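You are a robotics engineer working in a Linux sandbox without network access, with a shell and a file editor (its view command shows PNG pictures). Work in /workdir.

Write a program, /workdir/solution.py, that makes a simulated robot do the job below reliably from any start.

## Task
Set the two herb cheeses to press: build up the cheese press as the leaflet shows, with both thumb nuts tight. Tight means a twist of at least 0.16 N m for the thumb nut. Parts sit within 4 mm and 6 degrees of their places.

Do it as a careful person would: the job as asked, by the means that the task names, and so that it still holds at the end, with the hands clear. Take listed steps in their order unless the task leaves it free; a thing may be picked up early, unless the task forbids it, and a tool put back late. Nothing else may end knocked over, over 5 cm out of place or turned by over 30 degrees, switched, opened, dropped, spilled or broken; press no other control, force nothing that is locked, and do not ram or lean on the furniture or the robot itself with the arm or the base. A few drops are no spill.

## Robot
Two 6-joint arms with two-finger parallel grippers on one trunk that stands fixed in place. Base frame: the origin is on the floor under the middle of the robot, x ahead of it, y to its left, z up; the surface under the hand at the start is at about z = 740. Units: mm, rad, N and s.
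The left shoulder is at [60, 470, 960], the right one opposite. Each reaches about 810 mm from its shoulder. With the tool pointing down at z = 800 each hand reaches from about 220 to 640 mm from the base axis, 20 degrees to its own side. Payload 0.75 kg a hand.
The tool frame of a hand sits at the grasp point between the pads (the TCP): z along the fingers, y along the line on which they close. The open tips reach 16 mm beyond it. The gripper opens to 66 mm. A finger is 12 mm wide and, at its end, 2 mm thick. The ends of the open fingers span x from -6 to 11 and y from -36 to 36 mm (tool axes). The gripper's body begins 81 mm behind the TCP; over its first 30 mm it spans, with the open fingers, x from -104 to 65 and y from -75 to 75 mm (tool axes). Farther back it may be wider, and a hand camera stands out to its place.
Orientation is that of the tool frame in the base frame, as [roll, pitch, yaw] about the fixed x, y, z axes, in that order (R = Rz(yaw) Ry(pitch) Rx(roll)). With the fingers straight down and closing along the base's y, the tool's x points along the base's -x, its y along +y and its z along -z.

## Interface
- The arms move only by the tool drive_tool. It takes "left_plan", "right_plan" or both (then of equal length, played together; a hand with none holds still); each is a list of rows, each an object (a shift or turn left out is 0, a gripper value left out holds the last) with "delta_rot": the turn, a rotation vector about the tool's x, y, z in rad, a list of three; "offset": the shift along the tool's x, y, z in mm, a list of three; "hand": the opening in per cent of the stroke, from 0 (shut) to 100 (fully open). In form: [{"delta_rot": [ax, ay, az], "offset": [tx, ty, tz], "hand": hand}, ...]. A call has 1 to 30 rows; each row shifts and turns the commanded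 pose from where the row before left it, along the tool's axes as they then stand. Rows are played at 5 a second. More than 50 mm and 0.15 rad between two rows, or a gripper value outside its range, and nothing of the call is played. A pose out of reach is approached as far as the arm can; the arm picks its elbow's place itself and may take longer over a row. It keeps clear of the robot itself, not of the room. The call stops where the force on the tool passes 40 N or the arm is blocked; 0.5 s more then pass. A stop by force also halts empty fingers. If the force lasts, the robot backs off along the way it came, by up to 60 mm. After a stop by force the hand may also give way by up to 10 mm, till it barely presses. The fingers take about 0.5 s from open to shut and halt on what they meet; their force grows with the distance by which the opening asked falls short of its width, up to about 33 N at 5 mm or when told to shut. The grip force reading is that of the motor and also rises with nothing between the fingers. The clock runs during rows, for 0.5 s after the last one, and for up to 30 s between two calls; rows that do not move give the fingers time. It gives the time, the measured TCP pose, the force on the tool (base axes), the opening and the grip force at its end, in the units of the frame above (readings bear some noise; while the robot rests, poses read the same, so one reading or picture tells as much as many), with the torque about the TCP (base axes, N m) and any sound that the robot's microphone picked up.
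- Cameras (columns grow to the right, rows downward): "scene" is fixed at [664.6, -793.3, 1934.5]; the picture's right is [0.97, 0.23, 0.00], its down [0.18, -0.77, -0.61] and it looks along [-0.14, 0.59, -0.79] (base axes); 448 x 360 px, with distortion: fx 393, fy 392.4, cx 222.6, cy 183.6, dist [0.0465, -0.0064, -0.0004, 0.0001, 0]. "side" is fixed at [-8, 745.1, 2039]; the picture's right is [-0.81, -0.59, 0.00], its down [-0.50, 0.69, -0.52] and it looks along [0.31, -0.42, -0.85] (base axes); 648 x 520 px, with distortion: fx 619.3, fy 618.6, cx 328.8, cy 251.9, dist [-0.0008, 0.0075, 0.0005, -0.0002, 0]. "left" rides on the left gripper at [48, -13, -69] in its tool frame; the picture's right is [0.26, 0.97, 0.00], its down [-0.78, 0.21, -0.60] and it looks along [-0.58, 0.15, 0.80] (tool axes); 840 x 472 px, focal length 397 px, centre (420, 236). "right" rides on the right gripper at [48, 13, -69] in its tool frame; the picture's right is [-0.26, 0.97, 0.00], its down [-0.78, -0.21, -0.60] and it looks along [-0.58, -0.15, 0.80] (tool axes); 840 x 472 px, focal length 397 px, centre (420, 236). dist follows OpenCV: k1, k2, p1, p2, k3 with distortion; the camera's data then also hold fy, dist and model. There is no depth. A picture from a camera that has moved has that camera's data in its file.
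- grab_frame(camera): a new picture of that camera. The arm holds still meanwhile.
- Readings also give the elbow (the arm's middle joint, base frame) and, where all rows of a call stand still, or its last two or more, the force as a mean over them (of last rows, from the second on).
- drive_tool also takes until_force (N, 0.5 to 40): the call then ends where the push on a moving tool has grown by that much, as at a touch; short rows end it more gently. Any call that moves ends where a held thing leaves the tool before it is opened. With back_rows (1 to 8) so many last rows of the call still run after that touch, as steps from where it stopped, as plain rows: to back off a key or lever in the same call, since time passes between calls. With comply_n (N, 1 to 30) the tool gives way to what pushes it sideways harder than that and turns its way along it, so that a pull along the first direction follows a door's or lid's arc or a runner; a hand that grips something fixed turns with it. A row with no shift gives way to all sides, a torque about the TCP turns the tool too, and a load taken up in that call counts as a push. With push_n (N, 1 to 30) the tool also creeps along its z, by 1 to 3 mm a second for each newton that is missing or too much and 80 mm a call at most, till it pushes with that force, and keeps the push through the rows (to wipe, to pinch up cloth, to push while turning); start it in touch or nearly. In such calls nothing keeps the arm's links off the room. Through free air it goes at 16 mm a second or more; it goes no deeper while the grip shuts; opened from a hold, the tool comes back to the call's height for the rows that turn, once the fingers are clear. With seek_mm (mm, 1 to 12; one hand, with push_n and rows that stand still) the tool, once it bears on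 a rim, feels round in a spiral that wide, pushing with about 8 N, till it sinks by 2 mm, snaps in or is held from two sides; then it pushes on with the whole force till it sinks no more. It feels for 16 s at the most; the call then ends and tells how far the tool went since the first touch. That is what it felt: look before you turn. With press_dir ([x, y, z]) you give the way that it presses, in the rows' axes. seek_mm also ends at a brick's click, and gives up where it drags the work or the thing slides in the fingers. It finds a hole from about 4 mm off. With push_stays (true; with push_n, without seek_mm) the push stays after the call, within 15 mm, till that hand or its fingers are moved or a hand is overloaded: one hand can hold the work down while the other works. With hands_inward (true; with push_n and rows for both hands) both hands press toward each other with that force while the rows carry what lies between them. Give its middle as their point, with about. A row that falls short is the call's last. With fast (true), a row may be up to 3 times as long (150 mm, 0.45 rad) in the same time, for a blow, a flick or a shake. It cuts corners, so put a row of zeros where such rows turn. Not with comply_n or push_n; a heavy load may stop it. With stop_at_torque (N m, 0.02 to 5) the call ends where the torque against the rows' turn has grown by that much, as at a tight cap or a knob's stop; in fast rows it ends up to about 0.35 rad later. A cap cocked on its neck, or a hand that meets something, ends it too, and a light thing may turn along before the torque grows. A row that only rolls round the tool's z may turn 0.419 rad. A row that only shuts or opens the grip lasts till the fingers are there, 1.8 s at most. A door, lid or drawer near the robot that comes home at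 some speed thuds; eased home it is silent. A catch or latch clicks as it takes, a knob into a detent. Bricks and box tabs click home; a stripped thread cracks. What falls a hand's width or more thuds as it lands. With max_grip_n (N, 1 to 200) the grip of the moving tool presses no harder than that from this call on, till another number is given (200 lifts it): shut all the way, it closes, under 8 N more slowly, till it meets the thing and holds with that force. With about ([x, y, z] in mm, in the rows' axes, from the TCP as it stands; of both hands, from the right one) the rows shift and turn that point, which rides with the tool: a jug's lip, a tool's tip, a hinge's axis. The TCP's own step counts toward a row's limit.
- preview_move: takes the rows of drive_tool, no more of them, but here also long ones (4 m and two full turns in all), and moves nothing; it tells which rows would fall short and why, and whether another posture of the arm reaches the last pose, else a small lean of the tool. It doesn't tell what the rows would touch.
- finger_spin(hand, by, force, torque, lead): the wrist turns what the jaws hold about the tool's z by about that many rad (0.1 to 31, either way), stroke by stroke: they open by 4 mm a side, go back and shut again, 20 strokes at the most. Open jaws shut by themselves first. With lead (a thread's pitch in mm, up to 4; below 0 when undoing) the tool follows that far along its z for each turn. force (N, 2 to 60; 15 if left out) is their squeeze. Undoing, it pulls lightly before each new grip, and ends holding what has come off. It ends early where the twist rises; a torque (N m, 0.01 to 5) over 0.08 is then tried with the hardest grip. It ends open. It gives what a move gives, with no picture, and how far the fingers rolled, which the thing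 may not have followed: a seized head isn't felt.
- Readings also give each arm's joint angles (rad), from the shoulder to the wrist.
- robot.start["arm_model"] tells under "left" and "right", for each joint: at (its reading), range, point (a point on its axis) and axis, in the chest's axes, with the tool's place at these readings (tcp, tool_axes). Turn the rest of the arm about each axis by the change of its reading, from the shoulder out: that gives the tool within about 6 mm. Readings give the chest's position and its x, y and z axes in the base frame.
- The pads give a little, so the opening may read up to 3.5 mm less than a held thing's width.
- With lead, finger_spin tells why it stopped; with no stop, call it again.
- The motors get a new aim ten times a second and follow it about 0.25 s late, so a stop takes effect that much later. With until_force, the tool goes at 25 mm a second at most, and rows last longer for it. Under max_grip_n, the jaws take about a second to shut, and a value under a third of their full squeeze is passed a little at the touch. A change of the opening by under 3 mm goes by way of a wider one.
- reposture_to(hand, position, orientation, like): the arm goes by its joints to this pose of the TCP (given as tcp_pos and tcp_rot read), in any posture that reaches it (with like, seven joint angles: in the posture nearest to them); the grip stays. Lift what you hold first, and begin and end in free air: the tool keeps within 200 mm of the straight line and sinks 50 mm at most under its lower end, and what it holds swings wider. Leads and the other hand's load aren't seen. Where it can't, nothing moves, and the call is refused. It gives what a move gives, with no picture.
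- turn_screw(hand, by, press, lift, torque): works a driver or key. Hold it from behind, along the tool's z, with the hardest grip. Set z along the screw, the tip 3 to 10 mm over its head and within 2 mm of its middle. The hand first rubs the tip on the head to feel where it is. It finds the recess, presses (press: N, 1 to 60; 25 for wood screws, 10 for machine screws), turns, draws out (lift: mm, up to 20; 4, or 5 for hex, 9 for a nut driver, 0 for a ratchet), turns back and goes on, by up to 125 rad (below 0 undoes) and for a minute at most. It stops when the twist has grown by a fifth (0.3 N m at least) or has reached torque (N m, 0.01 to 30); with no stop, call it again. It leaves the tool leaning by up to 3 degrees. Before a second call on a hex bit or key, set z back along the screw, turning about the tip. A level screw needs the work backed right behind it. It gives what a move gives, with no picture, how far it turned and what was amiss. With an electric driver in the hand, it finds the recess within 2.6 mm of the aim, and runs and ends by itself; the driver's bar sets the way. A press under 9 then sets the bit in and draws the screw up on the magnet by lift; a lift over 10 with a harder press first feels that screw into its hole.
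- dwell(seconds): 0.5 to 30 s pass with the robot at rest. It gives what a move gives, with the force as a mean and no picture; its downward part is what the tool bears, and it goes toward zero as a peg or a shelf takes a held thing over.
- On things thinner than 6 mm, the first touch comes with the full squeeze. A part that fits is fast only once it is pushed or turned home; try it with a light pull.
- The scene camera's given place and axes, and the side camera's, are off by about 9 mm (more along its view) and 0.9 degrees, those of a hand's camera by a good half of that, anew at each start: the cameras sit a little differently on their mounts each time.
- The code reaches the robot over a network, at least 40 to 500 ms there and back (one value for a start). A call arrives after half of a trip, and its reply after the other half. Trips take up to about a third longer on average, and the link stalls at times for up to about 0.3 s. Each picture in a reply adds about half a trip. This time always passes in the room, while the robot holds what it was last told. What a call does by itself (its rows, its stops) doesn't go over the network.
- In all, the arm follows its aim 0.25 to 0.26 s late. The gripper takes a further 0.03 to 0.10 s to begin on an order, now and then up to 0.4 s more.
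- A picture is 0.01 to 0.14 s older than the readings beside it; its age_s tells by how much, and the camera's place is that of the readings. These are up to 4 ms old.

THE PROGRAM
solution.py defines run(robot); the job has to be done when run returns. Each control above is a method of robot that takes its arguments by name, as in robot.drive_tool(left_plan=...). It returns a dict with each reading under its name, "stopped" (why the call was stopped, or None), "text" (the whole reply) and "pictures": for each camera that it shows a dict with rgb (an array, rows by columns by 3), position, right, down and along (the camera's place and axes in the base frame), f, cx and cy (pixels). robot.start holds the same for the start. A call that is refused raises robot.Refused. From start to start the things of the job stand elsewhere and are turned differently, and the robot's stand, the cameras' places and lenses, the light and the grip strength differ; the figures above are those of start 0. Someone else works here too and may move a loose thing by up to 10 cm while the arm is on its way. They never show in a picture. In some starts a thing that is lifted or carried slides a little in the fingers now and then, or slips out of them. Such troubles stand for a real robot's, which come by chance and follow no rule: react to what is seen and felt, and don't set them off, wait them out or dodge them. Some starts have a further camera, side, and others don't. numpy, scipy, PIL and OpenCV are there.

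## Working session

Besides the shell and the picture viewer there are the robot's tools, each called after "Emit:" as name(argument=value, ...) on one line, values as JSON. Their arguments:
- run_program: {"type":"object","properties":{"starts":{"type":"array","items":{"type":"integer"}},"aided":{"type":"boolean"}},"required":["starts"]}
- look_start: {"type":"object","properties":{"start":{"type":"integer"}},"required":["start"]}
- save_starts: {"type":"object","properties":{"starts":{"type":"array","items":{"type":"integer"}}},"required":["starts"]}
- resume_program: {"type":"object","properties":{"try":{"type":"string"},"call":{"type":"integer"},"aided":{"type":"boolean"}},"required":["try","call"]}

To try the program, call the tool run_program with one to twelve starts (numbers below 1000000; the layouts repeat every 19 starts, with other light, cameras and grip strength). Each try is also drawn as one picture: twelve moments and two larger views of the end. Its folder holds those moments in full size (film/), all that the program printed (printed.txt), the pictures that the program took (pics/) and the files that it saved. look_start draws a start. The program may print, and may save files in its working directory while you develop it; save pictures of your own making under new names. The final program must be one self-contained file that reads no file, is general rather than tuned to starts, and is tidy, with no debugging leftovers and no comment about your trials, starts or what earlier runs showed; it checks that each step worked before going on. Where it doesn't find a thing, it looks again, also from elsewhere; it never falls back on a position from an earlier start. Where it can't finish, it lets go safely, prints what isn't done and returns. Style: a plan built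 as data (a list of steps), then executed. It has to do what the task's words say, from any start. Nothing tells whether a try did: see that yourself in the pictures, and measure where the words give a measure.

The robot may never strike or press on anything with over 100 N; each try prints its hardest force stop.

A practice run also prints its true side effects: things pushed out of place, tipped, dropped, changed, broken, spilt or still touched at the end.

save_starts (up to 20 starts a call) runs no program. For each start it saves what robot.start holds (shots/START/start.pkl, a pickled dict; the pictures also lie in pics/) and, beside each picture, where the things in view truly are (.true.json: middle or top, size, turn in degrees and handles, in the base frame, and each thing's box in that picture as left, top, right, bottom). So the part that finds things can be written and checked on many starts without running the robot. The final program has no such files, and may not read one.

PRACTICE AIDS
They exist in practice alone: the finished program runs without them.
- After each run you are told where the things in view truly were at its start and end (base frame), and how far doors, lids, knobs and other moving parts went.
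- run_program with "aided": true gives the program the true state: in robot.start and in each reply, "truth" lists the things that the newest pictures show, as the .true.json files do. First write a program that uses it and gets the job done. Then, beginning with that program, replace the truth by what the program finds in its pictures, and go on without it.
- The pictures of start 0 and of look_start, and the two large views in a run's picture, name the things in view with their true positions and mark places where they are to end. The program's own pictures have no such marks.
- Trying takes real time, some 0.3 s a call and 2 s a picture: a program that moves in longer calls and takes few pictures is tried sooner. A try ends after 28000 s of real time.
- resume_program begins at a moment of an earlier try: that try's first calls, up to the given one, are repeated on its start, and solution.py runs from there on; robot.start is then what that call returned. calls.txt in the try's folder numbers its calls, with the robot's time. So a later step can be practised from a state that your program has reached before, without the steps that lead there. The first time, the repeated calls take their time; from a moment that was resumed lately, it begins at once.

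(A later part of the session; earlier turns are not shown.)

```bash
cd /workdir/dev; sed -n 1,330p src/g_job.py
```

```text
# ---------------------------------------------------------------------------- the job

# Views of the table from an arm: its swing towards the middle, the tool's distance from the shoulder
# and its height, and the hand's turn and tilt in degrees.
VIEWS = [(-8, 290, 1080, 0, -15), (14, 290, 1080, 0, -15), (36, 290, 1080, 0, -15), (58, 330, 1080, 0, -15),
         (40, 400, 1010, 0, 15), (20, 450, 1020, 75, 0), (35, 430, 1020, -85, 10), (5, 400, 1010, 0, 15)]
PARKED = (-10, 260, 1040, 0, 0)
SEARCH_GRID = corners((320, 510, 700), range(-600, 601, 200), (TABLE,))

# How far a part may be from where it is thought to be, as shifts and turns.
YIELDED = np.array([0.1, 0.1, 0.1, 0.4 * DEG, 0.2 * DEG, 0.3 * DEG])  # for each degree of the hand's slant
JOSTLED = np.array([0.6, 0.6, 0, 0, 0, 0.3 * DEG])

TIPS = corners((3,), (-30, 30), (16,))
PITCH, NUT_START, NUT_HOME, NUT_GAPE = 1.25, 178.0, 171.0, 50
TIGHT = 0.16 + 0.07  # N m beyond the free-running twist: what is asked, and a margin for the reading
ATTEMPTS, REPEATS = 12, 5  # tries at a step in all, and with the same setback
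DETOUR = 5.0  # the cost of setting a part down on its way


def view_pose(arm, swing, distance, height, turn, tilt):
    inward = 1 if arm.side == "right" else -1
    spot = SHOULDERS[arm.side] * (1, 1, 0) + apply(spin(inward * swing * DEG), (distance, 0, height))
    return frame(spot) @ pointing(inward * (swing + turn) * DEG, tilt * DEG)


def engaged(thing, seat, leeway):
    """Whether a held part is far enough into its seat to be let go."""
    error = inv(turned_like(thing.kind, seat, thing.pose())) @ thing.pose()
    turn = max(8 * DEG, leeway / thing.prisms[0].radius)
    return norm(error[:2, 3]) < 3.5 and error[2, 3] < leeway and norm(turn_of(error)) < turn


def in_place(thing, seat):
    """Whether a part is seen in its seat; of a cheese in its mould, little shows and little is in doubt."""
    return gap_to(thing, seat) < (9 if thing.prisms is SUNK_CHEESE else 4.5)


class Job:
    def __init__(self, robot):
        self.arms = [Arm(robot, side) for side in SHOULDERS]
        self.world, self.clutter = World(self.arms), Clutter()
        self.parts, self.last_seen, self.tried = {}, {}, []

    # ------------------------------------------------------------------------ moving and looking

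    def terrain(self, *without, besides=()):
        if not self.parts:
            return Terrain([], np.full(MAP_SHAPE, ROD_TOP, np.float32))
        things = [thing for thing in self.world.things if thing not in without and thing.parent not in self.arms]
        return Terrain([*things, *besides], self.clutter.heights())

    def held_by(self, arm):
        return next((thing for thing in self.world.things if thing.parent is arm), None)

    def travel(self, arm, goal, opening=None):
        """Move one arm to a pose, with the other one out of the way."""
        for other in self.arms:
            if other is not arm and not other.parked:
                self.park(other)
        self.move(arm, goal, opening)

    def move(self, arm, goal, opening=None):
        thing = self.held_by(arm)
        load = np.zeros((0, 3)) if thing is None else apply(
            thing.local, np.vstack([skin(prism.vertices, 12) for prism in thing.prisms]))
        arm.parked = False
        if arm.adrift:
            arm.follow([within_reach(arm, rise(50) @ arm.pose())])
            arm.anchor()
        arm.follow(route(arm, goal, self.terrain(), load), opening)
        arm.learn_sag()

    def park(self, arm):
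        self.move(arm, view_pose(arm, *PARKED))
        arm.parked = True

    def look(self, arm, widest=12, looseness=0):
        picture = arm.picture()
        picture.mask_fingers(arm.mount)
        before_look(self, arm, picture, widest)  #dbg
        if looseness:
            self.world.follow_slide(arm, picture, self.held_by(arm), looseness)
        self.world.observe(arm, picture, widest)
        self.clutter.add(self.world, arm.camera(), picture)
        show(self, arm, picture)  #dbg
        return arm, picture

    def inspect(self, spot, distance, count, last=None, slope=0.0):
        """Look at a spot from several sides, other than that from which an arm has looked last."""
        views = []
        for arm, pose in itertools.islice(vantages(self.arms, spot, distance, self.terrain(), last, slope), count):
            self.travel(arm, pose, 66)
            views.append(self.look(arm))
        return views

    def survey(self):
        """Look over the table with both hands, calibrate the arms and find the parts."""
        self.parts.clear()
        self.world.forget()
        views = []
        for arm in self.arms:
            for view in VIEWS:
                self.travel(arm, view_pose(arm, *view), 66)
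                views.append((arm, arm.picture()))
            pictures = [picture for _, picture in views[-len(VIEWS):]]
            arm.mount = find_mount(pictures, MOUNTS[arm.side])
            for picture in pictures:
                picture.mask_fingers(arm.mount)
        postures = [arm.joints for arm in self.arms]
        align_roughly(views)
        for arm, picture in reversed(views):
            self.world.observe(arm, picture)
        self.world.covariance *= 9
        for arm, picture in views:
            self.world.observe(arm, picture)
            self.clutter.add(self.world, arm.camera(), picture)
            show(self, arm, picture)  #dbg
        for arm, joints in zip(self.arms, postures):
            arm.joints = joints
        if not self.world.loose("base"):
            raise Setback("the press's base was not found")
        base = self.parts["base"] = self.world.loose("base")[0]
        base.pinned = True
        self.inspect(base.pose()[:3, 3] + 40 * UP, 320, 3)
        self.world.take_stock()
        return True

    def press_seen(self):
        """Whether the last picture agrees with where the press is thought to stand."""
        sighting = pooled([part.sighting for part in self.parts.values()])
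        return sighting.share < 0.15 or sighting.sharp > 0.33

    def find_press(self):
        """Look at the press from above, and enter it anew if it has been moved."""
        base = self.parts["base"]
        for arm, pose in itertools.islice(vantages(self.arms, base.pose()[:3, 3], 430, self.terrain()), 5):
            self.travel(arm, pose, 66)
            self.world.doubt(base, 4 * JOSTLED)
            _, picture = self.look(arm, 26)
            if base.seen() and self.press_seen():
                return
            unexplained = self.world.unexplained(arm.camera(), picture, [])
            for _, found, kind in self.world.discover(arm.camera(), *unexplained):
                if kind == "base":
                    for other in self.world.things[:]:
                        if other.parent is None and not other.pinned and base.prisms[0].distance(
                                apply(inv(found), other.pose()[:3, 3])) < 5:
                            self.world.drop(other)
                    self.world.put(base, turned_like(kind, found, base.pose()), ON_TABLE)
                    self.world.fit(arm, picture, 26)
        raise Setback("the press was not found again")

    def examine(self, kind, spot, hints):
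        """Look at a spot from several sides for a missing part, which may lie any way up."""
        standing = frame(spot * (1, 1, 0)) @ at_rest(kind)
        return self.world.locate(kind, self.inspect(spot, 320, 3, slope=30 * DEG), [*hints, standing])

    def leads(self, kind, hints):
        """Spots worth examining for a missing part: first the obvious ones, then what shows from above."""
        likely = self.last_seen.get(kind, self.parts["base"].middle())
        yield from [thing.middle() for thing in self.world.loose(kind) if not thing.sure]
        yield from [self.last_seen.pop(kind)] if kind in self.last_seen else []
        yield from [hint[:3, 3] for hint in hints]
        for spot in sorted(SEARCH_GRID, key=lambda spot: norm(spot - likely)):
            for _, picture in self.inspect(spot, 340, 1):
                guesses = self.world.guesses(kind, picture)
                yield from [apply(pose, KINDS[kind].prisms[0].middle) for score, pose in guesses if score > 0.72]

    def gather(self, kind, hints=()):
        """The parts of a kind that are still to be fitted; look about till all are accounted for."""
        wanted = KINDS[kind].count - sum(part.kind == kind for part in self.parts.values())
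        leads, examined = self.leads(kind, hints), []
        while len(things := [thing for thing in self.world.loose(kind) if thing.sure]) < wanted:
            spot = next(leads, None)
            if spot is None:
                raise Setback(f"a {kind} is nowhere to be seen")
            if all(norm((spot - other)[:2]) > 45 for other in examined):
                examined.append(spot)
                found = self.examine(kind, spot, hints)
                if found and norm((found.middle() - spot)[:2]) > 70:
                    found = self.examine(kind, found.middle(), hints)
                trace("examined", spot=spot, found=found and found.middle(), axis=found and found.pose()[:3, 2])  #dbg
                if found:
                    found.sure, found.evidence = True, 2.0
                    self.world.put(found, found.pose(), 2 * SEATED, pivot=found.middle())
        return things

    def lose(self, thing):
        """Strike a part off, and note where to look for it."""
        self.last_seen[thing.kind] = np.r_[thing.middle()[:2], TABLE + 10]
        if thing in self.world.things:
            self.world.drop(thing)

    # ------------------------------------------------------------------------ picking and placing

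    def relay(self, thing, starts, ends, goal, terrain):
        """The cost of the easiest way to the goal by way of a place on the table, and its first transfer.
        A part that is laid on its side there may yet be stood up on another place."""
        if not (starts and ends):
            return np.inf, None
        kind, relays = thing.kind, []
        standing = dict.fromkeys(ways_for(self.arms, kind), Hold(2 * DETOUR, np.eye(4), SQUARE))
        for place in free_places(kind, tipped(thing.pose()), terrain, self.clutter, goal[:3, 3]):
            onward = {**standing, **ends} if tipped(place) else ends
            first = transfer_between(starts, holds(starts, kind, place, PICK_HOVER, terrain), place)
            second = first and transfer_between(holds(onward, kind, place, PICK_HOVER, terrain), onward, goal)
            if second:
                relays.append((first.cost + second.cost + DETOUR, first))
            if len(relays) == 8:
                break
        return min(relays, key=lambda relay: relay[0], default=(np.inf, None))

    def pick_ups(self, thing, ways, terrain):
        """The holds on a loose part, with a surcharge on ways like those that have not worked."""
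        starts = holds(ways, thing.kind, thing.pose(), PICK_HOVER, terrain, SLANTS.get(thing.kind, ()))
        return {way: hold._replace(cost=hold.cost + 2 * sum(
            way.arm is other.arm and abs(way.tilt - other.tilt) < 15 * DEG for other in self.tried))
            for way, hold in starts.items()}

    def plan(self, things, goal, hover):
        """How to take one of these parts, which one, and whether it goes straight to the goal.
        A part that lies on the press is in the way, and so comes first."""
        base, kind, plans = self.parts["base"], things[0].kind, []
        things = [thing for thing in things if base.prisms[0].distance(
            apply(inv(base.pose()), thing.middle()) * (1, 1, 0)) < 15] or things
        ways = ways_for(self.arms, kind, any(tipped(thing.pose()) for thing in things))
        ends = holds(ways, kind, goal, hover, self.terrain(things[0]))
        for thing in things:
            terrain = self.terrain(thing)
            starts = self.pick_ups(thing, ways, terrain)
            self.dbg = ends, starts  #dbg
            exact = {way: hold for way, hold in starts.items() if not hold.slant[0] and way.grip.cost < 10}
            transfer = transfer_between(exact, ends, goal)
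            plans.append((transfer.cost if transfer else np.inf, transfer, thing, True))
            if min(plan[0] for plan in plans) > 3 * DETOUR:
                plans.append((*self.relay(thing, starts, ends, goal, terrain), thing, False))
        cost, *plan = min(plans, key=lambda plan: plan[0])
        if cost == np.inf:
            self.lose(things[0])
            raise Setback(f"no arm can bring the {kind} to its place")
        return plan

    def confirm(self, arm, thing):
        """Look whether a loose part is still where it was."""
        before = thing.pose()
        self.world.doubt(thing, (2, 2, 0, 0, 0, 1 * DEG))
        self.look(arm, 26)
        trace("hover", sighting=thing.sighting, moved=(thing.pose() - before)[:3, 3])  #dbg
        if not (thing in self.world.things and thing.seen()):
            self.lose(thing)
            raise Setback(f"the {thing.kind} is not where it was")
        if norm((thing.pose() - before)[:3, 3]) > 10:
            thing.sure = False
            raise Setback(f"the {thing.kind} has been moved")

    def take(self, thing, transfer):
        arm, grip, planned = transfer.arm, transfer.grip, thing.pose()
        tips = TIPS * (1, grip.width / 60, 1)
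        top = apply(planned, thing.vertices())[:, 2].max()
        gate = top - apply(planned @ transfer.approach, tips)[:, 2].min() + 6

        def target():
            return turned_like(thing.kind, thing.pose(), planned) @ transfer.approach

        self.travel(arm, rise(PICK_HOVER) @ target(), 66)
        arm.anchor()
        self.confirm(arm, thing)
        arm.open_to(roomy_gape(grip.width, target(), self.terrain(thing)))
        arm.lower(rise(gate + 4) @ target(), tips, 0, 2)
        self.confirm(arm, thing)
        self.tried.append(transfer)
        short = arm.lower(target(), tips, gate, 1, 1.5 if transfer.slant[0] else 0)
        trace("down", short=short)  #dbg
        if short < 3:
            arm.shut(12 if thing.kind == "cheese" else 200)
            trace("shut", opening=arm.opening)  #dbg
            if arm.grips(grip.width):
                aside = apply(inv(arm.pose()) @ target(), FINGERTIP)[1]
                held = frame(-aside * arm.pose()[:3, 1]) @ target() @ inv(transfer.grasp)
                self.world.put(thing, held, IN_FINGERS * 0.3 + YIELDED * norm(transfer.slant), arm, FINGERTIP)
                arm.transfer = transfer
                return arm.lift(25)
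        arm.open_to(gape(grip.width))
        arm.lift(40)
        self.lose(thing)
        raise Setback(f"the fingers missed the {thing.kind}")

    def check_hold(self, arm, thing, looseness):
        """Look at the part in the fingers, which may have slid."""
        if not arm.grips(arm.transfer.grip.width):
            raise Setback(f"the {thing.kind} has left the fingers")
        self.look(arm, 36, looseness)
        trace("held", sighting=thing.sighting, at=thing.local[:3, 3], axis=thing.local[:3, 2],  #dbg
              press=pooled([part.sighting for part in self.parts.values()]))  #dbg

    def stance(self, arm, thing, pose, hover, model):
        """The easiest pose of the tool that gives the held part this pose, preferably like the model; or None."""
        tools = pose @ symmetries(thing.kind, pose) @ inv(thing.local)
        cost, number = easiest(arm, tools, hover, gape(arm.transfer.grip.width), self.terrain(),
                               3 * norm((tools - model)[:, :3, :3], axis=(1, 2)))
        return tools[number] if cost < np.inf else None

    def jostle(self, part):
        """Allow for a part of the press, and those under it, having been pushed about within their play."""
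        self.world.doubt(part, JOSTLED * (2.5 if part.kind == "grid" else 1))
        if part.parent and part.parent.parent:
            self.jostle(part.parent)

    def bring(self, arm, thing, support, seat, model, entry, slack, beyond):
        """Lower the held part into its seat, a function that gives its pose as it is known at the time.
        The tool keeps the heading of the model pose."""
        def tool_pose():
            return turned_like(thing.kind, seat(), model @ thing.local) @ inv(thing.local)

        def turned():
            return norm(turn_of(inv(model) @ tool_pose())) > 8 * DEG

        leeway = np.clip(entry / 2, 3, 6)
        for _ in range(4):
            if turned() and (model := self.stance(arm, thing, seat(), entry + 35, model)) is None:
                raise Setback(f"the {thing.kind} has turned too far in the fingers")
            self.travel(arm, rise(entry + 35) @ tool_pose())
            self.check_hold(arm, thing, 1)
            if turned():
                continue
            if not self.press_seen():
                raise Setback("the press is not where it was")
```

```bash
cd /workdir/dev; sed -n 331,630p src/g_job.py
```

```text
            if thing.sighting.share > 0.2 and thing.sighting.sharp < 0.3:
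                raise Setback(f"the {thing.kind} is not held as planned")
            probes = apply(thing.local, thing.prisms[0].rim[::8] * 0.85)
            arm.lower(rise(entry + 9) @ tool_pose(), probes, 0, 2)
            self.check_hold(arm, thing, 0.3)
            short = arm.lower(tool_pose(), probes, entry + 5, slack, beyond, feel=True)
            self.jostle(support)
            self.check_hold(arm, thing, 0.4)
            for _ in range(2):
                if leeway < short < entry - 6 and not turned():
                    arm.lift(6)
                    short = arm.lower(tool_pose(), probes, short + 3, slack, beyond, feel=True)
                    self.check_hold(arm, thing, 0.4)
            trace("placed", short=short, error=(inv(seat()) @ thing.pose())[:3, 3], tilt=tilt_of(thing.pose()) / DEG)  #dbg
            if engaged(thing, seat(), leeway):
                return arm.relax()
            arm.lift(15)
            self.world.doubt(self.parts["base"], 3 * JOSTLED)
        raise Setback(f"the {thing.kind} does not go into its place")

    def let_go(self, arm, thing, rest, parent):
        """Open the fingers and draw back; the part is taken to come to rest in the given pose."""
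        arm.open_to(roomy_gape(arm.transfer.grip.width, arm.pose(), self.terrain()))
        self.world.put(thing, rest, SEATED, parent)
        arm.lift(30)
        self.move(arm, within_reach(arm, rise(45) @ arm.pose()), 66)

    def set_down(self, arm, thing, tool):
        """Lower the held part on to the table, where it would rest if the tool had this pose."""
        self.travel(arm, rise(35) @ tool)
        self.check_hold(arm, thing, 1)
        level = self.stance(arm, thing, tool @ inv(arm.transfer.grasp), 35, tool)
        if level is not None:
            tool = level
        tool = rise(-height_of(thing.kind, tool @ thing.local)) @ tool
        self.travel(arm, rise(25) @ tool)
        short = arm.lower(tool, TIPS, 10, 3, 3)
        trace("set", short=short, level=level is not None)  #dbg
        arm.relax()
        self.let_go(arm, thing, settled(thing.kind, thing.pose()), None)
        self.world.doubt(thing, SHIFTED / 3)
        self.look(arm, 26)

    def appraise(self, thing, views, start):
        """How well a part suits some pictures, starting from the state before they were taken in."""
        state = self.world.snapshot()
        self.world.restore(start)
        self.world.review(views, thing)
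        self.world.restore(state)
        return thing.sighting

    def check_seat(self, arm, thing, seat, entry):
        """Look at a fitted part from several sides. It counts as seated unless it is not there, or
        is clearly seen outside of its place."""
        start, spot = self.world.snapshot(), thing.middle()
        views = [self.look(arm), *self.inspect(spot, 260, 1, arm)]
        sighting = self.appraise(thing, views, start)
        trace("seat", sighting=sighting, error=(inv(seat()) @ thing.pose())[:3, 3], home=(inv(self.parts["base"].pose()) @ thing.pose())[:3, 3])  #dbg
        if sighting.sharp > 0.64 and in_place(thing, seat()):
            return
        views += self.inspect(spot, 260, 2, views[-1][0], 30 * DEG)
        sighting, state = self.appraise(thing, views, start), self.world.snapshot()
        self.world.drop(thing)
        rival = self.world.locate(thing.kind, views, [seat(), seat() @ rise(entry)])
        self.world.restore(state)
        trace("doubt", hoped=sighting, rival=rival and rival.sighting, error=rival and (inv(seat()) @ rival.pose())[:3, 3])  #dbg
        if rival and norm(rival.middle() - spot) < 80 and (
                rival.sighting.sharp > sighting.sharp + 0.1 and rival.sighting.tally > sighting.tally):
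            sighting = rival.sighting
            self.world.put(thing, rival.pose(), SEATED, thing.parent)
        if sighting.share > 0.2 and (sighting.coloured < 0.5 or sighting.sharp < 0.25):
            self.lose(thing)
            raise Setback(f"the {thing.kind} did not stay in the press")
        if sighting.sharp > 0.5 and not in_place(thing, seat()):
            self.world.put(thing, thing.pose(), SEATED)
            raise Setback(f"the {thing.kind} sits askew")

    def fit(self, kind, name, under, place, entry, slack, drop):
        """Put a part on the one under it, at a place in the base's frame, and tell whether it is there yet.
        The part begins to engage at `entry` above the pose in which it is let go, lined up to within
        `slack`, and then slides down by `drop`."""
        base, support = self.parts["base"], self.parts[under]

        def seat():
            return turned_like(support.kind, support.pose(), base.pose()) @ frame(place - support.place)

        things = self.gather(kind, [seat()])
        thing = next((thing for thing in things if in_place(thing, seat())), None)
        if thing:
            self.world.put(thing, thing.pose(), SEATED, support)
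        else:
            transfer, thing, direct = self.plan(things, seat() @ rise(drop), entry + 35)
            trace("plan", arm=transfer.arm.side, cost=transfer.cost, direct=direct, tilt=transfer.tilt / DEG,  #dbg
                  slant=transfer.slant, at=thing.pose()[:3, 3], lie=tilt_of(thing.pose()) / DEG)  #dbg
            arm, tool = transfer.arm, transfer.goal @ transfer.grasp
            self.take(thing, transfer)
            if not direct:
                self.set_down(arm, thing, tool)
                return False
            self.world.doubt(support, JOSTLED)
            self.bring(arm, thing, support, lambda: seat() @ rise(drop), tool, entry, slack, 0 if drop else 3)
            if support is not base:  # the plays of stacked parts must not add up
                centred = turned_like(kind, base.pose() @ frame(place + drop * UP), thing.pose())
                arm.slide(centred @ inv(thing.local), thing.local[:3, 3])
            near = inv(seat()) @ thing.pose()
            self.let_go(arm, thing, seat() @ frame(near[:3, 3] * (1, 1, 0), UP * bearing(near[:2, 0])), support)
            self.jostle(support)
            self.check_seat(arm, thing, seat, entry)
        self.parts[name], thing.place = thing, place
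        self.tried.clear()
        return True

    def make_room(self):
        """Move a part that the finished press would hem in to a freer place; tell whether none is left."""
        press = Thing("base")
        press.prisms, press.local = FINISHED_PRESS, self.parts["base"].pose()
        for thing in [thing for kind in ("spring", "washer", "nut") for thing in self.gather(kind)]:
            ways, later = ways_for(self.arms, thing.kind), self.terrain(thing, besides=[press])
            if not any(hold.cost < 18 for hold in holds(ways, thing.kind, thing.pose(), PICK_HOVER, later).values()):
                goal, starts = press.pose() @ rise(ROD_TOP), self.pick_ups(thing, ways, self.terrain(thing))
                cost, transfer = self.relay(thing, starts, holds(ways, thing.kind, goal, 0, later), goal, later)
                if cost < 30:
                    self.take(thing, transfer)
                    self.set_down(transfer.arm, thing, transfer.goal @ transfer.grasp)
                    return False
        return True

    # ------------------------------------------------------------------------ screwing

    def straddle(self, arm, nut, grasps):
        """Look at a nut and lower the open fingers around it, midway in the stroke; return the stroke's poses."""
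        self.travel(arm, within_reach(arm, rise(45) @ frame(nut.pose()[:3, 3]) @ grasps[len(grasps) // 2]), 66)
        arm.anchor()
        self.world.doubt(self.parts["base"], JOSTLED)
        self.world.doubt(nut, (0, 0, 1.5, 0, 0, 10 * DEG))
        self.look(arm, 18)
        trace("nut", sighting=nut.sighting, at=nut.local[:3, 3])  #dbg
        if nut.sighting.coloured < 0.5:
            self.parts = {name: part for name, part in self.parts.items() if part is not nut}
            self.lose(nut)
            raise Setback("the nut is not seen on its rod")
        tools = frame(nut.pose()[:3, 3]) @ grasps
        arm.open_to(NUT_GAPE)
        if arm.lower(tools[len(tools) // 2], TIPS * (1, 0.5, 1), 18, 1.5) > 3:
            raise Setback("the fingers do not get around the nut")
        arm.learn_droop()
        return tools

    def grip_nut(self, arm):
        arm.shut(200)
        if not arm.grips(GRIPS["nut"][0].width):
            raise Setback("the fingers missed the nut")

    def run_down(self, arm, nut, tools, twists):
        """Screw a nut down by about two turns, and tell whether it has come to a stop.
        The twists that are read while it runs free are added to the list."""
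        stroke, turned = tools[len(tools) // 2:], 0
        while True:
            angle = (len(stroke) - 1) * STROKE_STEP
            sink, press = PITCH * angle / (2 * np.pi), 3 if nut.local[2, 3] > NUT_START - 0.3 else 1.5
            pressed = np.array([rise(-press - depth) for depth in np.linspace(0, sink, len(stroke))])
            self.grip_nut(arm)
            nearly_home = nut.local[2, 3] - sink < NUT_HOME + 1.8
            stopped = arm.sweep(pressed @ stroke, 0.05 if nearly_home else 0.145, stop_at_torque=0.14)
            trace("stroke", stopped=stopped, twist=arm.twist, force=arm.force, off=apply(arm.pose(), PAD) - apply(nut.pose(), KNOB))  #dbg
            if not stopped:
                twists.append(arm.twist)
                nut.local = nut.local @ rise(-sink) @ spin(-angle)
            arm.open_to(NUT_GAPE)
            stroke = tools = rise(-sink) @ tools
            turned += angle
            if stopped or turned > 9 or not arm.sweep_to(tools[::-1]):
                return stopped

    def tighten(self, kind, name, *fitting):
        """Run a nut down to its washer, then twist it till the wrist's torque shows that it is tight.
        A nut that has come off its rod is fitted again."""
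        if name not in self.parts and not self.fit(kind, name, *fitting):
            return False
        nut, twists, stopped = self.parts[name], [], False
        on_rod = [part for part in self.parts.values() if norm((part.pose() - nut.pose())[:2, 3]) < 6]
        arm, grasps = longest_stroke(self.arms, frame(nut.pose()[:3, 3]), self.terrain(*on_rod))
        trace("arc", arm=arm.side, n=len(grasps), tilt=180 - tilt_of(grasps[0]) / DEG)  #dbg
        for _ in range(14):
            tools = self.straddle(arm, nut, grasps)
            if not stopped or nut.local[2, 3] > NUT_HOME + 2.5:
                stopped = self.run_down(arm, nut, tools, twists)
            elif arm.sweep_to(tools[len(tools) // 2:max(len(tools) // 2 - 3, 0):-1]):
                enough = np.median([0.1, *twists]) + TIGHT
                self.grip_nut(arm)
                twist, stopped = arm.wring(nut.pose()[:3, 3], enough), False
                arm.open_to(NUT_GAPE)
                if twist > enough:
                    print(f"The {name} is tight: {twist - enough + TIGHT:.2f} N m beyond its free run.")
                    return True
        raise Setback(f"the {name} does not get tight")

    # ------------------------------------------------------------------------ setbacks

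    def resting_place(self, arm, thing):
        """A pose of the tool in which the held part rests on a free spot nearby."""
        terrain, choices = self.terrain(), []
        for place in free_places(thing.kind, thing.kind in FALLS, terrain, self.clutter, thing.pose()[:3, 3]):
            tools = place @ symmetries(thing.kind, place) @ arm.transfer.grasp
            cost, number = easiest(arm, tools, PICK_HOVER, gape(arm.transfer.grip.width), terrain)
            if cost < np.inf:
                choices.append((cost + 0.3 * len(choices), tools[number]))
            if len(choices) == 10:
                break
        if not choices:
            raise Setback(f"there is no spot on which to set the {thing.kind} down")
        return min(choices, key=lambda choice: choice[0])[1]

    def free_hands(self):
        """Set a part that is still held down on a free spot, and strike off one that has been lost."""
        for arm in self.arms:
            thing = self.held_by(arm)
            if thing is None:
                if arm.opening < 36:
                    arm.open_to(round(arm.opening) + 14)
            elif not arm.grips(arm.transfer.grip.width):
                self.lose(thing)
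            else:
                self.set_down(arm, thing, self.resting_place(arm, thing))

    def recover(self):
        self.free_hands()
        if self.parts and not self.press_seen():
            self.find_press()

    def clear_away(self):
        self.free_hands()
        for arm in self.arms:
            if not arm.parked:
                self.park(arm)
        return True


Step = namedtuple("Step", "title action details")


def fit(name, under, place, entry, slack, drop=0):
    return Step(f"fit the {name}", Job.fit, (name.split()[-1], name, under, np.array(place), entry, slack, drop))


def on_rod(name, side, height, slack, drop=0):
    return fit(name, "base", (side * ROD_X, 0, height), ROD_TOP - height - drop, slack, drop)


PAIR = (("first", -1), ("second", 1))
NUTS = [on_rod(f"{which} nut", side, NUT_START, 0.5) for which, side in PAIR]
PLAN = [
    Step("find the parts", Job.survey, ()),
    fit("tray", "base", (0, 0, 13), 12, 0.8),
    fit("grid", "tray", (0, 0, 17), 18, 0.8),
    *[fit(f"{which} mould", "grid", (side * RING_X, 0, 22), 7, 0.7) for which, side in PAIR],
    *[fit(f"{which} cheese", f"{which} mould", (side * RING_X, 0, 26), 23, 0.8, drop=33) for which, side in PAIR],
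    *[fit(f"{which} follower", f"{which} mould", (side * RING_X, 0, 72), 10, 0.6) for which, side in PAIR],
    Step("make room for the last parts", Job.make_room, ()),
    on_rod("bar", 0, 112, 0.7),
    *[on_rod(f"{which} spring", side, 128, 0.6, drop=2) for which, side in PAIR],
    *[on_rod(f"{which} washer", side, 164, 0.6, drop=2) for which, side in PAIR],
    *NUTS,
    *[Step(step.title.replace("fit", "tighten"), Job.tighten, step.details) for step in NUTS],
]


def persevere(job, step):
    """Try a step till it has worked, clearing up after each setback; tell whether it has."""
    setbacks, upset = [], False
    for _ in range(ATTEMPTS):
        try:
            if upset:
                job.recover()
            upset = False
            if step.action(job, *step.details):
                return True
        except Exception as setback:
            print(f"Setback while trying to {step.title}: {setback}")
            failed(setback)  #dbg
            setbacks.append(str(setback))
            upset = True
            if setbacks.count(setbacks[-1]) == REPEATS:
                break
    return False


def run(robot):
    job, to_do = Job(robot), list(PLAN)
    job, to_do = resume(job, to_do)  #dbg
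    while to_do and persevere(job, to_do[0]):
        to_do.pop(0)
        checkpoint(job, to_do)  #dbg
    if not persevere(job, Step("clear the hands", Job.clear_away, ())):
        print("The hands could not be cleared.")
    print("Not done: " + "; ".join(step.title for step in to_do) if to_do else "The cheeses are set to press.")
```

```bash
cd /workdir/dev; cat src/e_planning.py; cat wrap.py
```

```text
# ---------------------------------------------------------------------------- room to move

CELL, MAP_CORNER, MAP_SHAPE = 2.0, np.array([0.0, -900.0]), (480, 900)
FINGERTIP = np.array([3.0, 0.0, 13.0])  # the point that the fingertips pinch
HAND_PIECES = [corners((-24, 22), (-75, 75), (-81, -111)), corners((20, 65), (-32, 32), (-58, -95)),
               corners((-104, -20), (-24, 24), (-98, -135)), corners((-40, 45), (-50, 50), (-111, -225))]


def skin(points, spacing):
    """Points all over the convex hull of the given ones."""
    faces = []
    for a, b, c in points[ConvexHull(points).simplices]:
        count = int(max(norm(b - a), norm(c - a), norm(c - b)) / spacing) + 1
        i, j = np.triu_indices(count + 1)
        faces.append(a + np.outer(i, b - a) / count + np.outer(count - j, c - a) / count)
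    faces = np.vstack(faces)
    return np.vstack([points, faces[np.unique(np.rint(faces / spacing), axis=0, return_index=True)[1]]])


@functools.lru_cache(None)
def hand_skin(opening):
    return np.vstack([skin(piece, 4) for piece in finger_pieces(opening)] + [skin(piece, 7) for piece in HAND_PIECES])


def forearm_skin(arm, pose):
    """Points on the underside of the forearm when the tool has this pose."""
    elbow, wrist = (at[:3, 3] for at in joint_frames(arm.side, arm.joints_for(pose))[2:4])
    breadth = np.outer(np.linspace(-45, 45, 12), unit(cross(wrist - elbow, UP))) - 45 * UP
    return (np.linspace(elbow, wrist, 36)[:, None] + breadth).reshape(-1, 3)


def cells_of(points):
    cells = np.rint((points[..., :2] - MAP_CORNER) / CELL).astype(np.int32)
    return np.clip(cells, 0, np.subtract(MAP_SHAPE, 1))


def disc(radius):
    return cv2.getStructuringElement(cv2.MORPH_ELLIPSE, (2 * round(radius / CELL) + 1,) * 2)


class Clutter:
    """Where the bare table has been seen, and where something that is no part, such as the leaflet."""
    SPOTS = corners(*(corner + CELL * np.arange(0, size, 2) for corner, size in zip(MAP_CORNER, MAP_SHAPE)), (TABLE,))

    def __init__(self):
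        self.bare, self.foreign = np.zeros((2, len(self.SPOTS)), bool)

    def add(self, world, camera, picture):
        labels, free = world.unexplained(camera, picture, world.things)
        local = apply(inv(camera), self.SPOTS)
        near = np.flatnonzero((local[:, 2] > 30) & (norm(local, axis=1) < 900))
        pixels = pixels_of(local[near])
        self.bare[near] |= lookup(labels, pixels) == LABEL["table"]
        self.foreign[near] |= lookup(free & (labels != LABEL["unseen"]), pixels)
        unknown = np.flatnonzero(self.foreign & ~self.bare)
        for thing in world.things:
            if thing.parent is None and thing.seen():
                spots = unknown[norm(self.SPOTS[unknown] - thing.pose()[:3, 3], axis=1) < thing.prisms[0].radius + 30]
                self.foreign[spots] = thing.prisms[0].distance(apply(inv(thing.pose()), self.SPOTS[spots])) > 15

    def as_map(self, flags):
        return flags.reshape(MAP_SHAPE[0] // 2, -1).repeat(2, 0).repeat(2, 1).astype(np.uint8)

    def heights(self):
        """A small unknown patch counts as a stray part, a large one as the leaflet, which leans back."""
        unknown = cv2.morphologyEx(self.as_map(self.foreign & ~self.bare), cv2.MORPH_OPEN, disc(8))
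        unknown[:cells_of(WORK_AREA[0] + 40)[0]] = unknown[:, self.as_map(self.bare).sum(0) * CELL < 200] = 0
        _, patches, stats, _ = cv2.connectedComponentsWithStats(unknown)
        large = stats[:, cv2.CC_STAT_AREA] * CELL ** 2 > 9000
        slope = np.minimum(20 + 2.6 * CELL * np.cumsum(unknown, 0), 270)
        heights = (unknown * np.where(large[patches], slope, 50)).astype(np.float32)
        heights[:cells_of(WORK_AREA[0] - 10)[0]] = 110  # the slab that carries the arms
        return heights


class Terrain:
    """The height of everything on the table, grown by several margins."""
    MARGINS = (2, 4, 6, 10, 16, 24)

    def __init__(self, things, heights):
        for thing in things:
            pose = thing.pose()
            for prism in thing.prisms:
                layer, outline = np.zeros_like(heights), apply(pose, prism.vertices)
                cv2.fillConvexPoly(layer, cv2.convexHull(cells_of(outline)[:, ::-1].copy()), outline[:, 2].max() - TABLE)
                if prism.cavity and tilt_of(pose) < 10 * DEG:
                    floor = apply(pose, prism.cavity.rim + UP * prism.cavity.low)
                    cv2.fillPoly(layer, [cells_of(floor)[:, ::-1].copy()], floor[:, 2].max() - TABLE)
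                np.maximum(heights, layer, out=heights)
        self.taken = heights > 0
        self.grown = np.stack([TABLE + cv2.dilate(np.where(self.taken, heights + margin, np.float32(-3)), disc(margin))
                               for margin in self.MARGINS], -1)

    def shortfalls(self, points):
        """For each margin, how far the points would have to rise to keep it."""
        rows, columns = cells_of(points).T
        return (self.grown[rows, columns] - points[:, 2:]).max(0)

    def clearance(self, points):
        return max((margin for margin, lack in zip(self.MARGINS, self.shortfalls(points)) if lack <= 0), default=0)


# ---------------------------------------------------------------------------- choosing grasps and ways

LONGEST_REACH = 600.0  # from the shoulder to the wrist
JOINT_RANGES = np.array([[-2.0, -1.5, 0.3, -2.6, 0.15, -2.95], [2.0, 1.205, 2.8, 2.6, 2.1, 2.95]])
TILTS = np.array([0, 12, -12, 22, -22, 31, -31, 38, -38, 44, -44, 49, -49, 54, -54]) * DEG

# A grip: the pinched point in the part's frame, the heading at which the jaws close across it,
# the width between the jaws, a cost, and whether it comes from the side, for a part that has fallen over.
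Grip = namedtuple("Grip", "point heading width cost lying", defaults=(0, False))


def sidewise(height, width):
    return [Grip((0, 0, height), heading, width, 0, True) for heading in (0, np.pi)]


def endwise(raised, length):
    return [Grip((-raised, 0, length / 2), heading, length, 6, True) for heading in (-np.pi / 2, np.pi / 2)]


GRIPS = {
    "tray": [Grip((0, 43.5, 10), heading, 3) for heading in (0, np.pi)]
    + [Grip((83.5, 0, 10), heading, 3, 6) for heading in (-np.pi / 2, np.pi / 2)],
    "grid": [Grip((0, 0, height), heading, width, cost + extra) for height, cost in ((19, 0), (26, 3))
             for heading, width, extra in ((np.pi / 2, 8, 0), (0, 30, 3))],
    "mould": [Grip((0, 0, 39), 0, 60), Grip((0, 0, 48), 0, 60, 3), *sidewise(39, 60), *endwise(17, 60)],
    "cheese": [Grip((0, 0, 33), 0, 51), Grip((0, 0, 38), 0, 51, 3), *sidewise(32, 51), *endwise(6, 46)],
    "follower": [Grip((0, 0, 23), 0, 26), Grip((0, 0, 31), 0, 26, 3), *sidewise(25, 26)],
    "bar": [Grip((along, 0, 6), 0, 32, (along / 20) ** 2) for along in range(-100, 101, 20)],
    "spring": [Grip((0, 0, 14), 0, 17.4), Grip((0, 0, 25), 0, 17.4, 3), *sidewise(20, 17.4), *endwise(0, 36)],
    "washer": [Grip((0, 0, 0), 0, 24)],
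    "nut": [Grip((0, 0, 10), 0, 31), *sidewise(11, 31), *endwise(4, 18)],
}
# Turns in degrees by which the hand may come askew to a far part, which yields as the jaws shut.
SQUARE = (0, 0, 0)
SLANTS = {"grid": [(0, 0, turn) for turn in (-20, -10, 10, 20)],
          "bar": [(roll, 0, turn) for roll in (-16, -9, 9, 16) for turn in (-12, 0, 12)]}

PICK_HOVER = 55.0
STROKE_STEP = 7.5 * DEG
KNOB, PAD = np.array([0, 0, 12.0]), np.array([1.5, 0, 12])  # the points of nut and tool that meet for turning

Way = namedtuple("Way", "arm grip tilt")
# A hold at some pose: the turn that is applied to the symmetric part, and the hand's slant.
Hold = namedtuple("Hold", "cost turn slant")
# A transfer: the tool's pose on the part as it lies, and on the part once that is held; the part's pose at the end.
Transfer = namedtuple("Transfer", "cost arm grip tilt slant approach grasp goal")


def pointing(heading, tilt):
    """The tool's turn with its fingers down, tilted towards the heading; its camera is at the rear."""
    return spin(heading) @ frame(turn=(0, np.pi - tilt, 0))


@functools.lru_cache(None)
def grasp_of(grip, tilt, slant=SQUARE):
    """The tool's pose in the part's frame, with the fingertips just above the part's underside at least."""
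    if grip.lying:
        return frame(grip.point, (0, -np.pi / 2, 0)) @ pointing(grip.heading, tilt) @ frame(-FINGERTIP)
    grasp = frame(grip.point, np.radians(slant)) @ pointing(grip.heading, tilt) @ frame(-FINGERTIP)
    lowest = apply(grasp, np.vstack(finger_pieces(grip.width)))[:, 2].min()
    return rise(max(0.0, (0.0 if slant[0] else 1.2) - lowest)) @ grasp


def gape(width):
    """The opening with which the fingers come down around a part and leave it."""
    return min(66, round(width) + 12)


def symmetries(kind, pose):
    """The turns that leave a part looking the same; if it lies on its side, those that keep the jaws level."""
    if abs(pose[2, 2]) > 0.7:
        count = KINDS[kind].turns or 48
        return np.array([spin(2 * np.pi * number / count) for number in range(count)])
    flips = [about(KINDS[kind].prisms[0].middle, (0, angle, 0)) for angle in (0, np.pi)[:1 + (kind in REVERSIBLE)]]
    return np.array([spin(bearing(-pose[2])) @ flip @ spin(angle) for flip in flips for angle in (0, np.pi)])


def roomy_gape(width, pose, terrain):
    """As wide an opening as the things around leave room for; a hand that leans to one jaw keeps it narrow."""
    wider = [min(66, gape(width) + more) for more in (16, 8) if abs(pose[2, 1]) < 0.1]
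    return next((opening for opening in wider if terrain.clearance(apply(pose, hand_skin(opening))) >= 6), gape(width))


def within_reach(arm, pose, extra=-2):
    """The pose, drawn in towards the shoulder as far as need be."""
    wrist = arm.wrist(pose)
    excess = norm(wrist[:2]) - np.sqrt(max((LONGEST_REACH + extra) ** 2 - wrist[2] ** 2, 0))
    return frame(-max(excess, 0) * unit(wrist * (1, 1, 0))) @ pose


def strain(arm, poses):
    """How awkward these poses are for the arm; infinite where they are out of its range."""
    joints = arm.joints_for(poses)
    stretch = norm(arm.wrist(poses), axis=-1)
    allowed = ((joints > JOINT_RANGES[0]) & (joints < JOINT_RANGES[1])).all(-1) & (stretch < LONGEST_REACH)
    near_limits = np.maximum([(stretch - 560) / 18, (joints[..., 1] - 1.1) / 0.04, (0.4 - joints[..., 4]) / 0.1], 0)
    return np.where(allowed, (near_limits ** 2).sum(0) + joints ** 2 @ (0, 0, 0, 2, 0, 0.05), np.inf)


def crowding(arm, pose, opening, terrain):
    """How close the arm comes to things at this pose and on its way down to it; infinite if it touches."""
    points = apply(pose, hand_skin(opening))
    clearance = min(terrain.clearance(points), points[hand_skin(opening)[:, 2] < -30, 2].min() - TABLE - 4)
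    if clearance >= 2:
        clearance = min(clearance, 0.6 * terrain.clearance(forearm_skin(arm, pose)))
    for lifted in (rise(height) @ pose for height in (70, 130, 190)):
        if clearance >= 2 and norm(arm.wrist(lifted)) > LONGEST_REACH:
            clearance = min(clearance, terrain.clearance(apply(within_reach(arm, lifted), hand_skin(opening))))
    return 16 / clearance if clearance >= 2 else np.inf


def ways_for(arms, kind, fallen=False):
    return [Way(*way) for way in itertools.product(arms, GRIPS[kind], TILTS) if fallen or not way[1].lying]


def easiest(arm, tools, hover, opening, terrain, costs=0):
    """The cost and the number of the easiest of some tool poses, each reached from above."""
    strains = costs + strain(arm, np.vstack([tools, rise(hover) @ tools])).reshape(2, -1).max(0)
    strains += 0.5 * (np.arccos(np.clip(-tools[:, 2, 2], -1, 1)) / (20 * DEG)) ** 2
    strains[(tools[:, 2, :3] @ np.vstack(HAND_PIECES).T).min(1) + tools[:, 2, 3] < TABLE] = np.inf
    best = (np.inf, 0)
    for number in np.argsort(strains):
        if strains[number] + 1 >= best[0]:
            break
        best = min(best, (strains[number] + crowding(arm, tools[number], opening, terrain), number))
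    return best


def holds(ways, kind, pose, hover, terrain, slants=()):
    """The easiest hold for each way in which a part can be held at this pose."""
    rim = KINDS[kind].prisms[0].rim + 4 * UP
    choices = list(itertools.product(symmetries(kind, pose), [SQUARE] + [
        slant for slant in slants if terrain.clearance(apply(pose @ spin(slant[2] * DEG), rim))]))
    found = {}
    for way in ways:
        tools = np.array([pose @ turn @ grasp_of(way.grip, way.tilt, slant) for turn, slant in choices])
        cost, number = easiest(way.arm, tools, hover, gape(way.grip.width), terrain,
                               norm([slant for _, slant in choices], axis=1) * 0.8)
        if cost < np.inf:
            found[way] = Hold(cost, *choices[number])
    return found


def drawbacks(way):
    """The cost of a way to hold a part: of the grip, and of having the part on the camera's blind side."""
    aside = inv(grasp_of(way.grip, way.tilt))[1, 3] * np.sign(MOUNTS[way.arm.side][1, 3])
    return way.grip.cost + 5 * (aside > 20)


def transfer_between(starts, ends, goal):
    """The easiest transfer, given the holds at its start and at its end; None if they share no way."""
    transfers = [Transfer(start.cost + ends[way].cost + drawbacks(way), *way, start.slant,
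                          start.turn @ grasp_of(way.grip, way.tilt, start.slant), grasp_of(way.grip, way.tilt),
                          goal @ ends[way].turn)
                 for way, start in starts.items() if way in ends]
    return min(transfers, key=lambda transfer: transfer.cost, default=None)


def longest_stroke(arms, pose, terrain):
    """The arm that can turn a nut at this pose the farthest in one go, and the tool's poses on the nut."""
    count, strokes = round(2 * np.pi / STROKE_STEP), []
    for arm, tilt in itertools.product(arms, TILTS):
        grasps = np.array([frame(KNOB) @ pointing(-number * STROKE_STEP, tilt) @ frame(-PAD) for number in range(count)])
        tools = pose @ grasps
        usable = np.isfinite(strain(arm, tools)) & np.isfinite(strain(arm, rise(-12) @ tools))
        usable &= np.r_[abs(np.diff(arm.joints_for(tools), axis=0)).max(1) < 0.5, True]
        for number in np.flatnonzero(usable):
            usable[number] = crowding(arm, rise(-12) @ tools[number], 50, terrain) < 3
        order = np.roll(np.arange(count), -usable.argmin())
        run = max(np.split(order, np.flatnonzero(~usable[order])), key=len)[1:]
        strokes.append((len(run) * np.cos(tilt) ** 2, len(strokes), arm, grasps[run]))
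    return max(strokes)[2:]


def free_places(kind, fallen, terrain, clutter, near):
    """Poses in which a part can stand clear of everything else, the nearest to a point first; after
    these, for a fallen part, the poses in which it can lie."""
    room = cv2.morphologyEx(clutter.as_map(clutter.bare), cv2.MORPH_CLOSE, disc(30)) & ~terrain.taken
    room = cv2.distanceTransform(room, cv2.DIST_L2, 5) * CELL
    spots = corners(np.arange(260, 640, 30), np.arange(-600, 601, 30), (0,))
    for fall in (0, FALLS[kind][0]) if fallen else (0,):
        rest, places = at_rest(kind, fall), []
        footprint = np.vstack([apply(rest, KINDS[kind].prisms[0].vertices) * share for share in (1, 0.5, 0)])
        for spot, heading in itertools.product(spots, range(12 if fall else 6 if KINDS[kind].turns else 1)):
            pose = frame(spot, (0, 0, heading * np.pi / 6))
            space = room[tuple(cells_of(apply(pose, footprint)).T)].min()
            if space > 14:
                places.append((norm(spot[:2] - near[:2]) - 4 * min(space, 45), len(places), pose @ rest))
        yield from (pose for _, _, pose in sorted(places))


def vantages(arms, spot, distance, terrain, last=None, slope=0.0):
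    """Arms and tool poses from which the hand camera sees a spot, each from another side than the last.
    The slope is the wanted angle between the view and the vertical."""
    options = []
    for arm, heading, tilt in itertools.product(arms, np.arange(16) * np.pi / 8, np.radians([-25, -10, 5, 20, 35])):
        camera = pointing(heading, tilt) @ arm.mount
        ray = unit(rays_of(camera, np.array([[CENTRE[0], 125]]))[0])
        pose = frame(spot - distance * ray - camera[:3, 3]) @ pointing(heading, tilt)
        cost = strain(arm, pose) + ((np.arccos(-ray[2]) - slope) / (25 * DEG)) ** 2
        if cost < 12 and terrain.clearance(np.vstack([apply(pose, hand_skin(66)), forearm_skin(arm, pose)])) > 20:
            options.append([cost, arm, pose])
    pose = last and last.pose()
    while options:
        for option in options if last else ():
            option[0] += 3 * (option[1] is not last) + 8 * max(0, option[2][:3, 1] @ pose[:3, 1])
        _, last, pose = options.pop(int(np.argmin([option[0] for option in options])))
        yield last, pose


def route(arm, goal, terrain, load):
    """Tool poses that lead to the goal: straight up, across as low as is safe, and straight down.
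    The load is a set of points that ride with the tool."""
    start, end = arm.joints, arm.joints_for(goal)
    count = 2 + int(max(abs(end - start) / (0.05, 0.06, 0.08, 0.12, 0.1, 0.13)))
    poses = [arm.pose_at(joints) for joints in np.linspace(start, end, count)]
    body = np.vstack([hand_skin(66), hand_skin(20), load])

    def lifted(pose, level):
        return within_reach(arm, rise(level - pose[2, 3]) @ pose)

    levels = np.array([pose[2, 3] for pose in poses])
    for _ in range(3):
        for number, pose in enumerate(lifted(*pair) for pair in zip(poses, levels)):
            points = np.vstack([apply(pose, body), forearm_skin(arm, pose)])
            levels[number] += max(0, terrain.shortfalls(points)[-1] + 12, TABLE + 90 - points[:, 2].min())
        levels = np.minimum(np.maximum.accumulate(levels), np.maximum.accumulate(levels[::-1])[::-1])
        levels = np.maximum(levels, np.maximum(np.r_[levels[1:], 0], np.r_[0, levels[:-1]]) - 10)

    def leg(pose, level):
        return [lifted(pose, height) for height in np.linspace(pose[2, 3], level, 2 + int(abs(level - pose[2, 3]) / 30))]

    across = [lifted(*pair) for pair in zip(poses, levels)]
    return leg(poses[0], levels[0]) + across[:1] + across + across[-1:] + leg(goal, levels[-1])[:0:-1] + [goal]
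# development wrapper: counts calls, saves checkpoints and overlays, prints traces
import os,sys,pickle,time,traceback
os.environ['OMP_NUM_THREADS']='1'
import numpy as np,cv2
import sol
from dbg import upgrade
from dbg import overlay
BUDGET=1700;MAXT=4200
class Proxy:
    def __init__(s,robot,n=0): s.__dict__.update(robot=robot,n=n,start=robot.start,Refused=robot.Refused,last=robot.start,limit=n+BUDGET,t0=time.time(),truth=None,gauge=np.zeros(3))
    def __getattr__(s,k):
        f=getattr(s.robot,k)
        def g(**kw):
            if s.n>s.limit or time.time()>s.t0+MAXT: raise KeyboardInterrupt('budget')
            s.n+=1;r=f(**kw)
            if 't' in r: s.last=r
            if k=='grab_frame': s.truth=r.get('truth')
            if k=='grab_frame': cv2.imwrite('raw_%04d.png'%s.n,r['pictures'][kw['camera']]['rgb'][...,::-1],[16,1])
            if r.get('stopped'): trace('STOPPED',why=r['stopped'][:90])
            for l in r.get('text','').split('\n'):
                if 'sound' in l or 'heard' in l: trace('SOUND',l=l[:100])
            return r
        return g
P=None;LOG=None;SHOWN=0
QUIET={'lower','turn','hover','held'}
def fmt(v):
    if isinstance(v,(float,np.floating)): return '%.2f'%v
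    if isinstance(v,np.ndarray): return '['+' '.join('%.2f'%x for x in v.ravel())+']'
    if isinstance(v,tuple): return '('+' '.join(fmt(x) for x in v)+')'
    return str(v)
def trace(tag,**kw):
    line='%d %s '%(P.n,tag)+' '.join('%s=%s'%(k,fmt(v)) for k,v in kw.items())
    LOG.write(line+'\n');LOG.flush()
    if tag not in QUIET and VERBOSE: print(line)
def dump(job,name):
    for a in job.arms: a.robot=None
    pickle.dump((P.n,job),open(name,'wb'))
    for a in job.arms: a.robot=P
def middle(t):
    V=np.vstack([p.vertices for p in t.prisms]);m=(V.min(0)+V.max(0))/2
    return sol.apply(t.pose(),m)
def truth(job,arm):
    T=P.truth if isinstance(P.truth,list) else P.truth['things']
    pickle.dump(T,open('tr_%04d.pkl'%P.n,'wb'))
    def near(t):
        c=[x for x in T if x['name'].split()[-1]==t.kind]
        return min(c,key=lambda x:np.linalg.norm(x['centre']-middle(t))) if c else None
    b=job.parts['base'];tb=near(b)
    if tb: P.gauge=tb['centre']-middle(b)+(0,0,4.9)
    t=job.held_by(arm);x=t and near(t)
    if x:
        yaw=(x['yaw']-np.degrees(sol.bearing(t.pose()[:2,0]))+90)%180-90 if sol.KINDS[t.kind].turns else 0
        trace('truth',kind=t.kind,err=x['centre']-middle(t)-P.gauge,yaw=float(yaw),tilt=(float(x.get('tilt',0)),float(np.degrees(sol.tilt_of(t.pose())))),inhand=sol.apply(np.linalg.inv(arm.pose()),x['centre']-P.gauge),base=bool(tb))
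def show(job,arm,pic):
    global SHOWN
    SHOWN+=1
    try:
        if P.truth and job.parts: truth(job,arm)
    except Exception: traceback.print_exc(file=LOG)
    cv2.imwrite('ov_%04d_%03d.jpg'%(P.n,SHOWN),overlay(job.world,arm,pic),[1,85])
def before_look(job,arm,pic,widest):
    c,job.clutter=job.clutter,None
    job.dbg=(arm.side,pic.joints,pic.opening,pic.tint,widest)
    dump(job,'look_%04d.pkl'%P.n);job.clutter=c
def checkpoint(job,todo):
    dump(job,'ck_%04d.pkl'%P.n);trace('step',name=todo[0].title if todo else 'end',t=P.last['t'],cpu=time.process_time(),wall=time.time()-P.t0)
def failed(e):
    trace('SETBACK',why=str(e))
    if not isinstance(e,sol.Setback): traceback.print_exc(file=LOG);traceback.print_exc(file=sys.stdout,limit=-2)
VERBOSE=False;JOB=None
def setup(robot,ck=None):
    global P,LOG
    LOG=open('trace.txt','w')
    n,old=pickle.load(open(ck,'rb')) if ck else (0,None)
    P=Proxy(robot,n)
    def resume(job,todo):
        global JOB
        JOB=job=old or job
        if old:
            for a in job.arms: a.robot=P;a.droop=np.zeros(6)
            upgrade(job)
            todo=[s for s in todo[1:] if s.title.replace('fit the ','') not in job.parts]
        return job,todo
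    sol.failed=failed
    sol.trace,sol.show,sol.checkpoint,sol.before_look,sol.resume=trace,show,checkpoint,before_look,resume
    return P
def inject(robot,chance,only=None,tip=0.5):
    """development only: let parts fall on their way, to exercise the recovery"""
    rng=np.random.default_rng(int(abs(robot.start['left_tcp_pos'][0])*10+abs(robot.start['right_tcp_pos'][1])*1000))
    bring=sol.Job.bring;done=set()
    def wrapped(job,arm,thing,support,seat,model,entry,*a):
        key=len(job.parts)
        if key in done or (only and thing.kind not in only) or rng.random()>chance:
            done.add(key);return bring(job,arm,thing,support,seat,model,entry,*a)
        done.add(key)
        load=sol.apply(thing.local,np.vstack([sol.skin(p.vertices,12) for p in thing.prisms]))
        if thing.kind in sol.FALLS and rng.random()<tip:
            place=next(p for p in sol.free_places(thing.kind,False,job.terrain(),job.clutter,(thing.middle()+seat()[:3,3])/2+rng.normal(0,30,3)) if np.linalg.norm((p[:3,3]-sol.SHOULDERS[arm.side])[:2])<560)
            for _ in range(200):
                tool=sol.frame(place[:3,3]+(0,0,75))@sol.pointing(rng.uniform(0,6.3),(arm.transfer.tilt-np.radians(58)) if arm.transfer.tilt>0 else arm.transfer.tilt+np.radians(62))
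                if sol.strain(arm,tool)<8 and sol.crowding(arm,tool,66,job.terrain())<4: break
            else: tool=arm.pose()
            job.travel(arm,tool);arm.open_to(66)
        else:
            rows=arm.rows_to([arm.joints_for(p)+arm.sag for p in sol.route(arm,sol.rise(entry+35)@model,job.terrain(),load)])
            k=max(3,int(len(rows)*rng.uniform(.25,.8)));rows=rows[:k];rows[-3]['hand']=100;arm.send(rows)
        arm.shut(200);arm.aim,arm.adrift=arm.joints,True
        raise sol.Setback('INJECTED drop of the '+thing.kind)
    sol.Job.bring=wrapped
```

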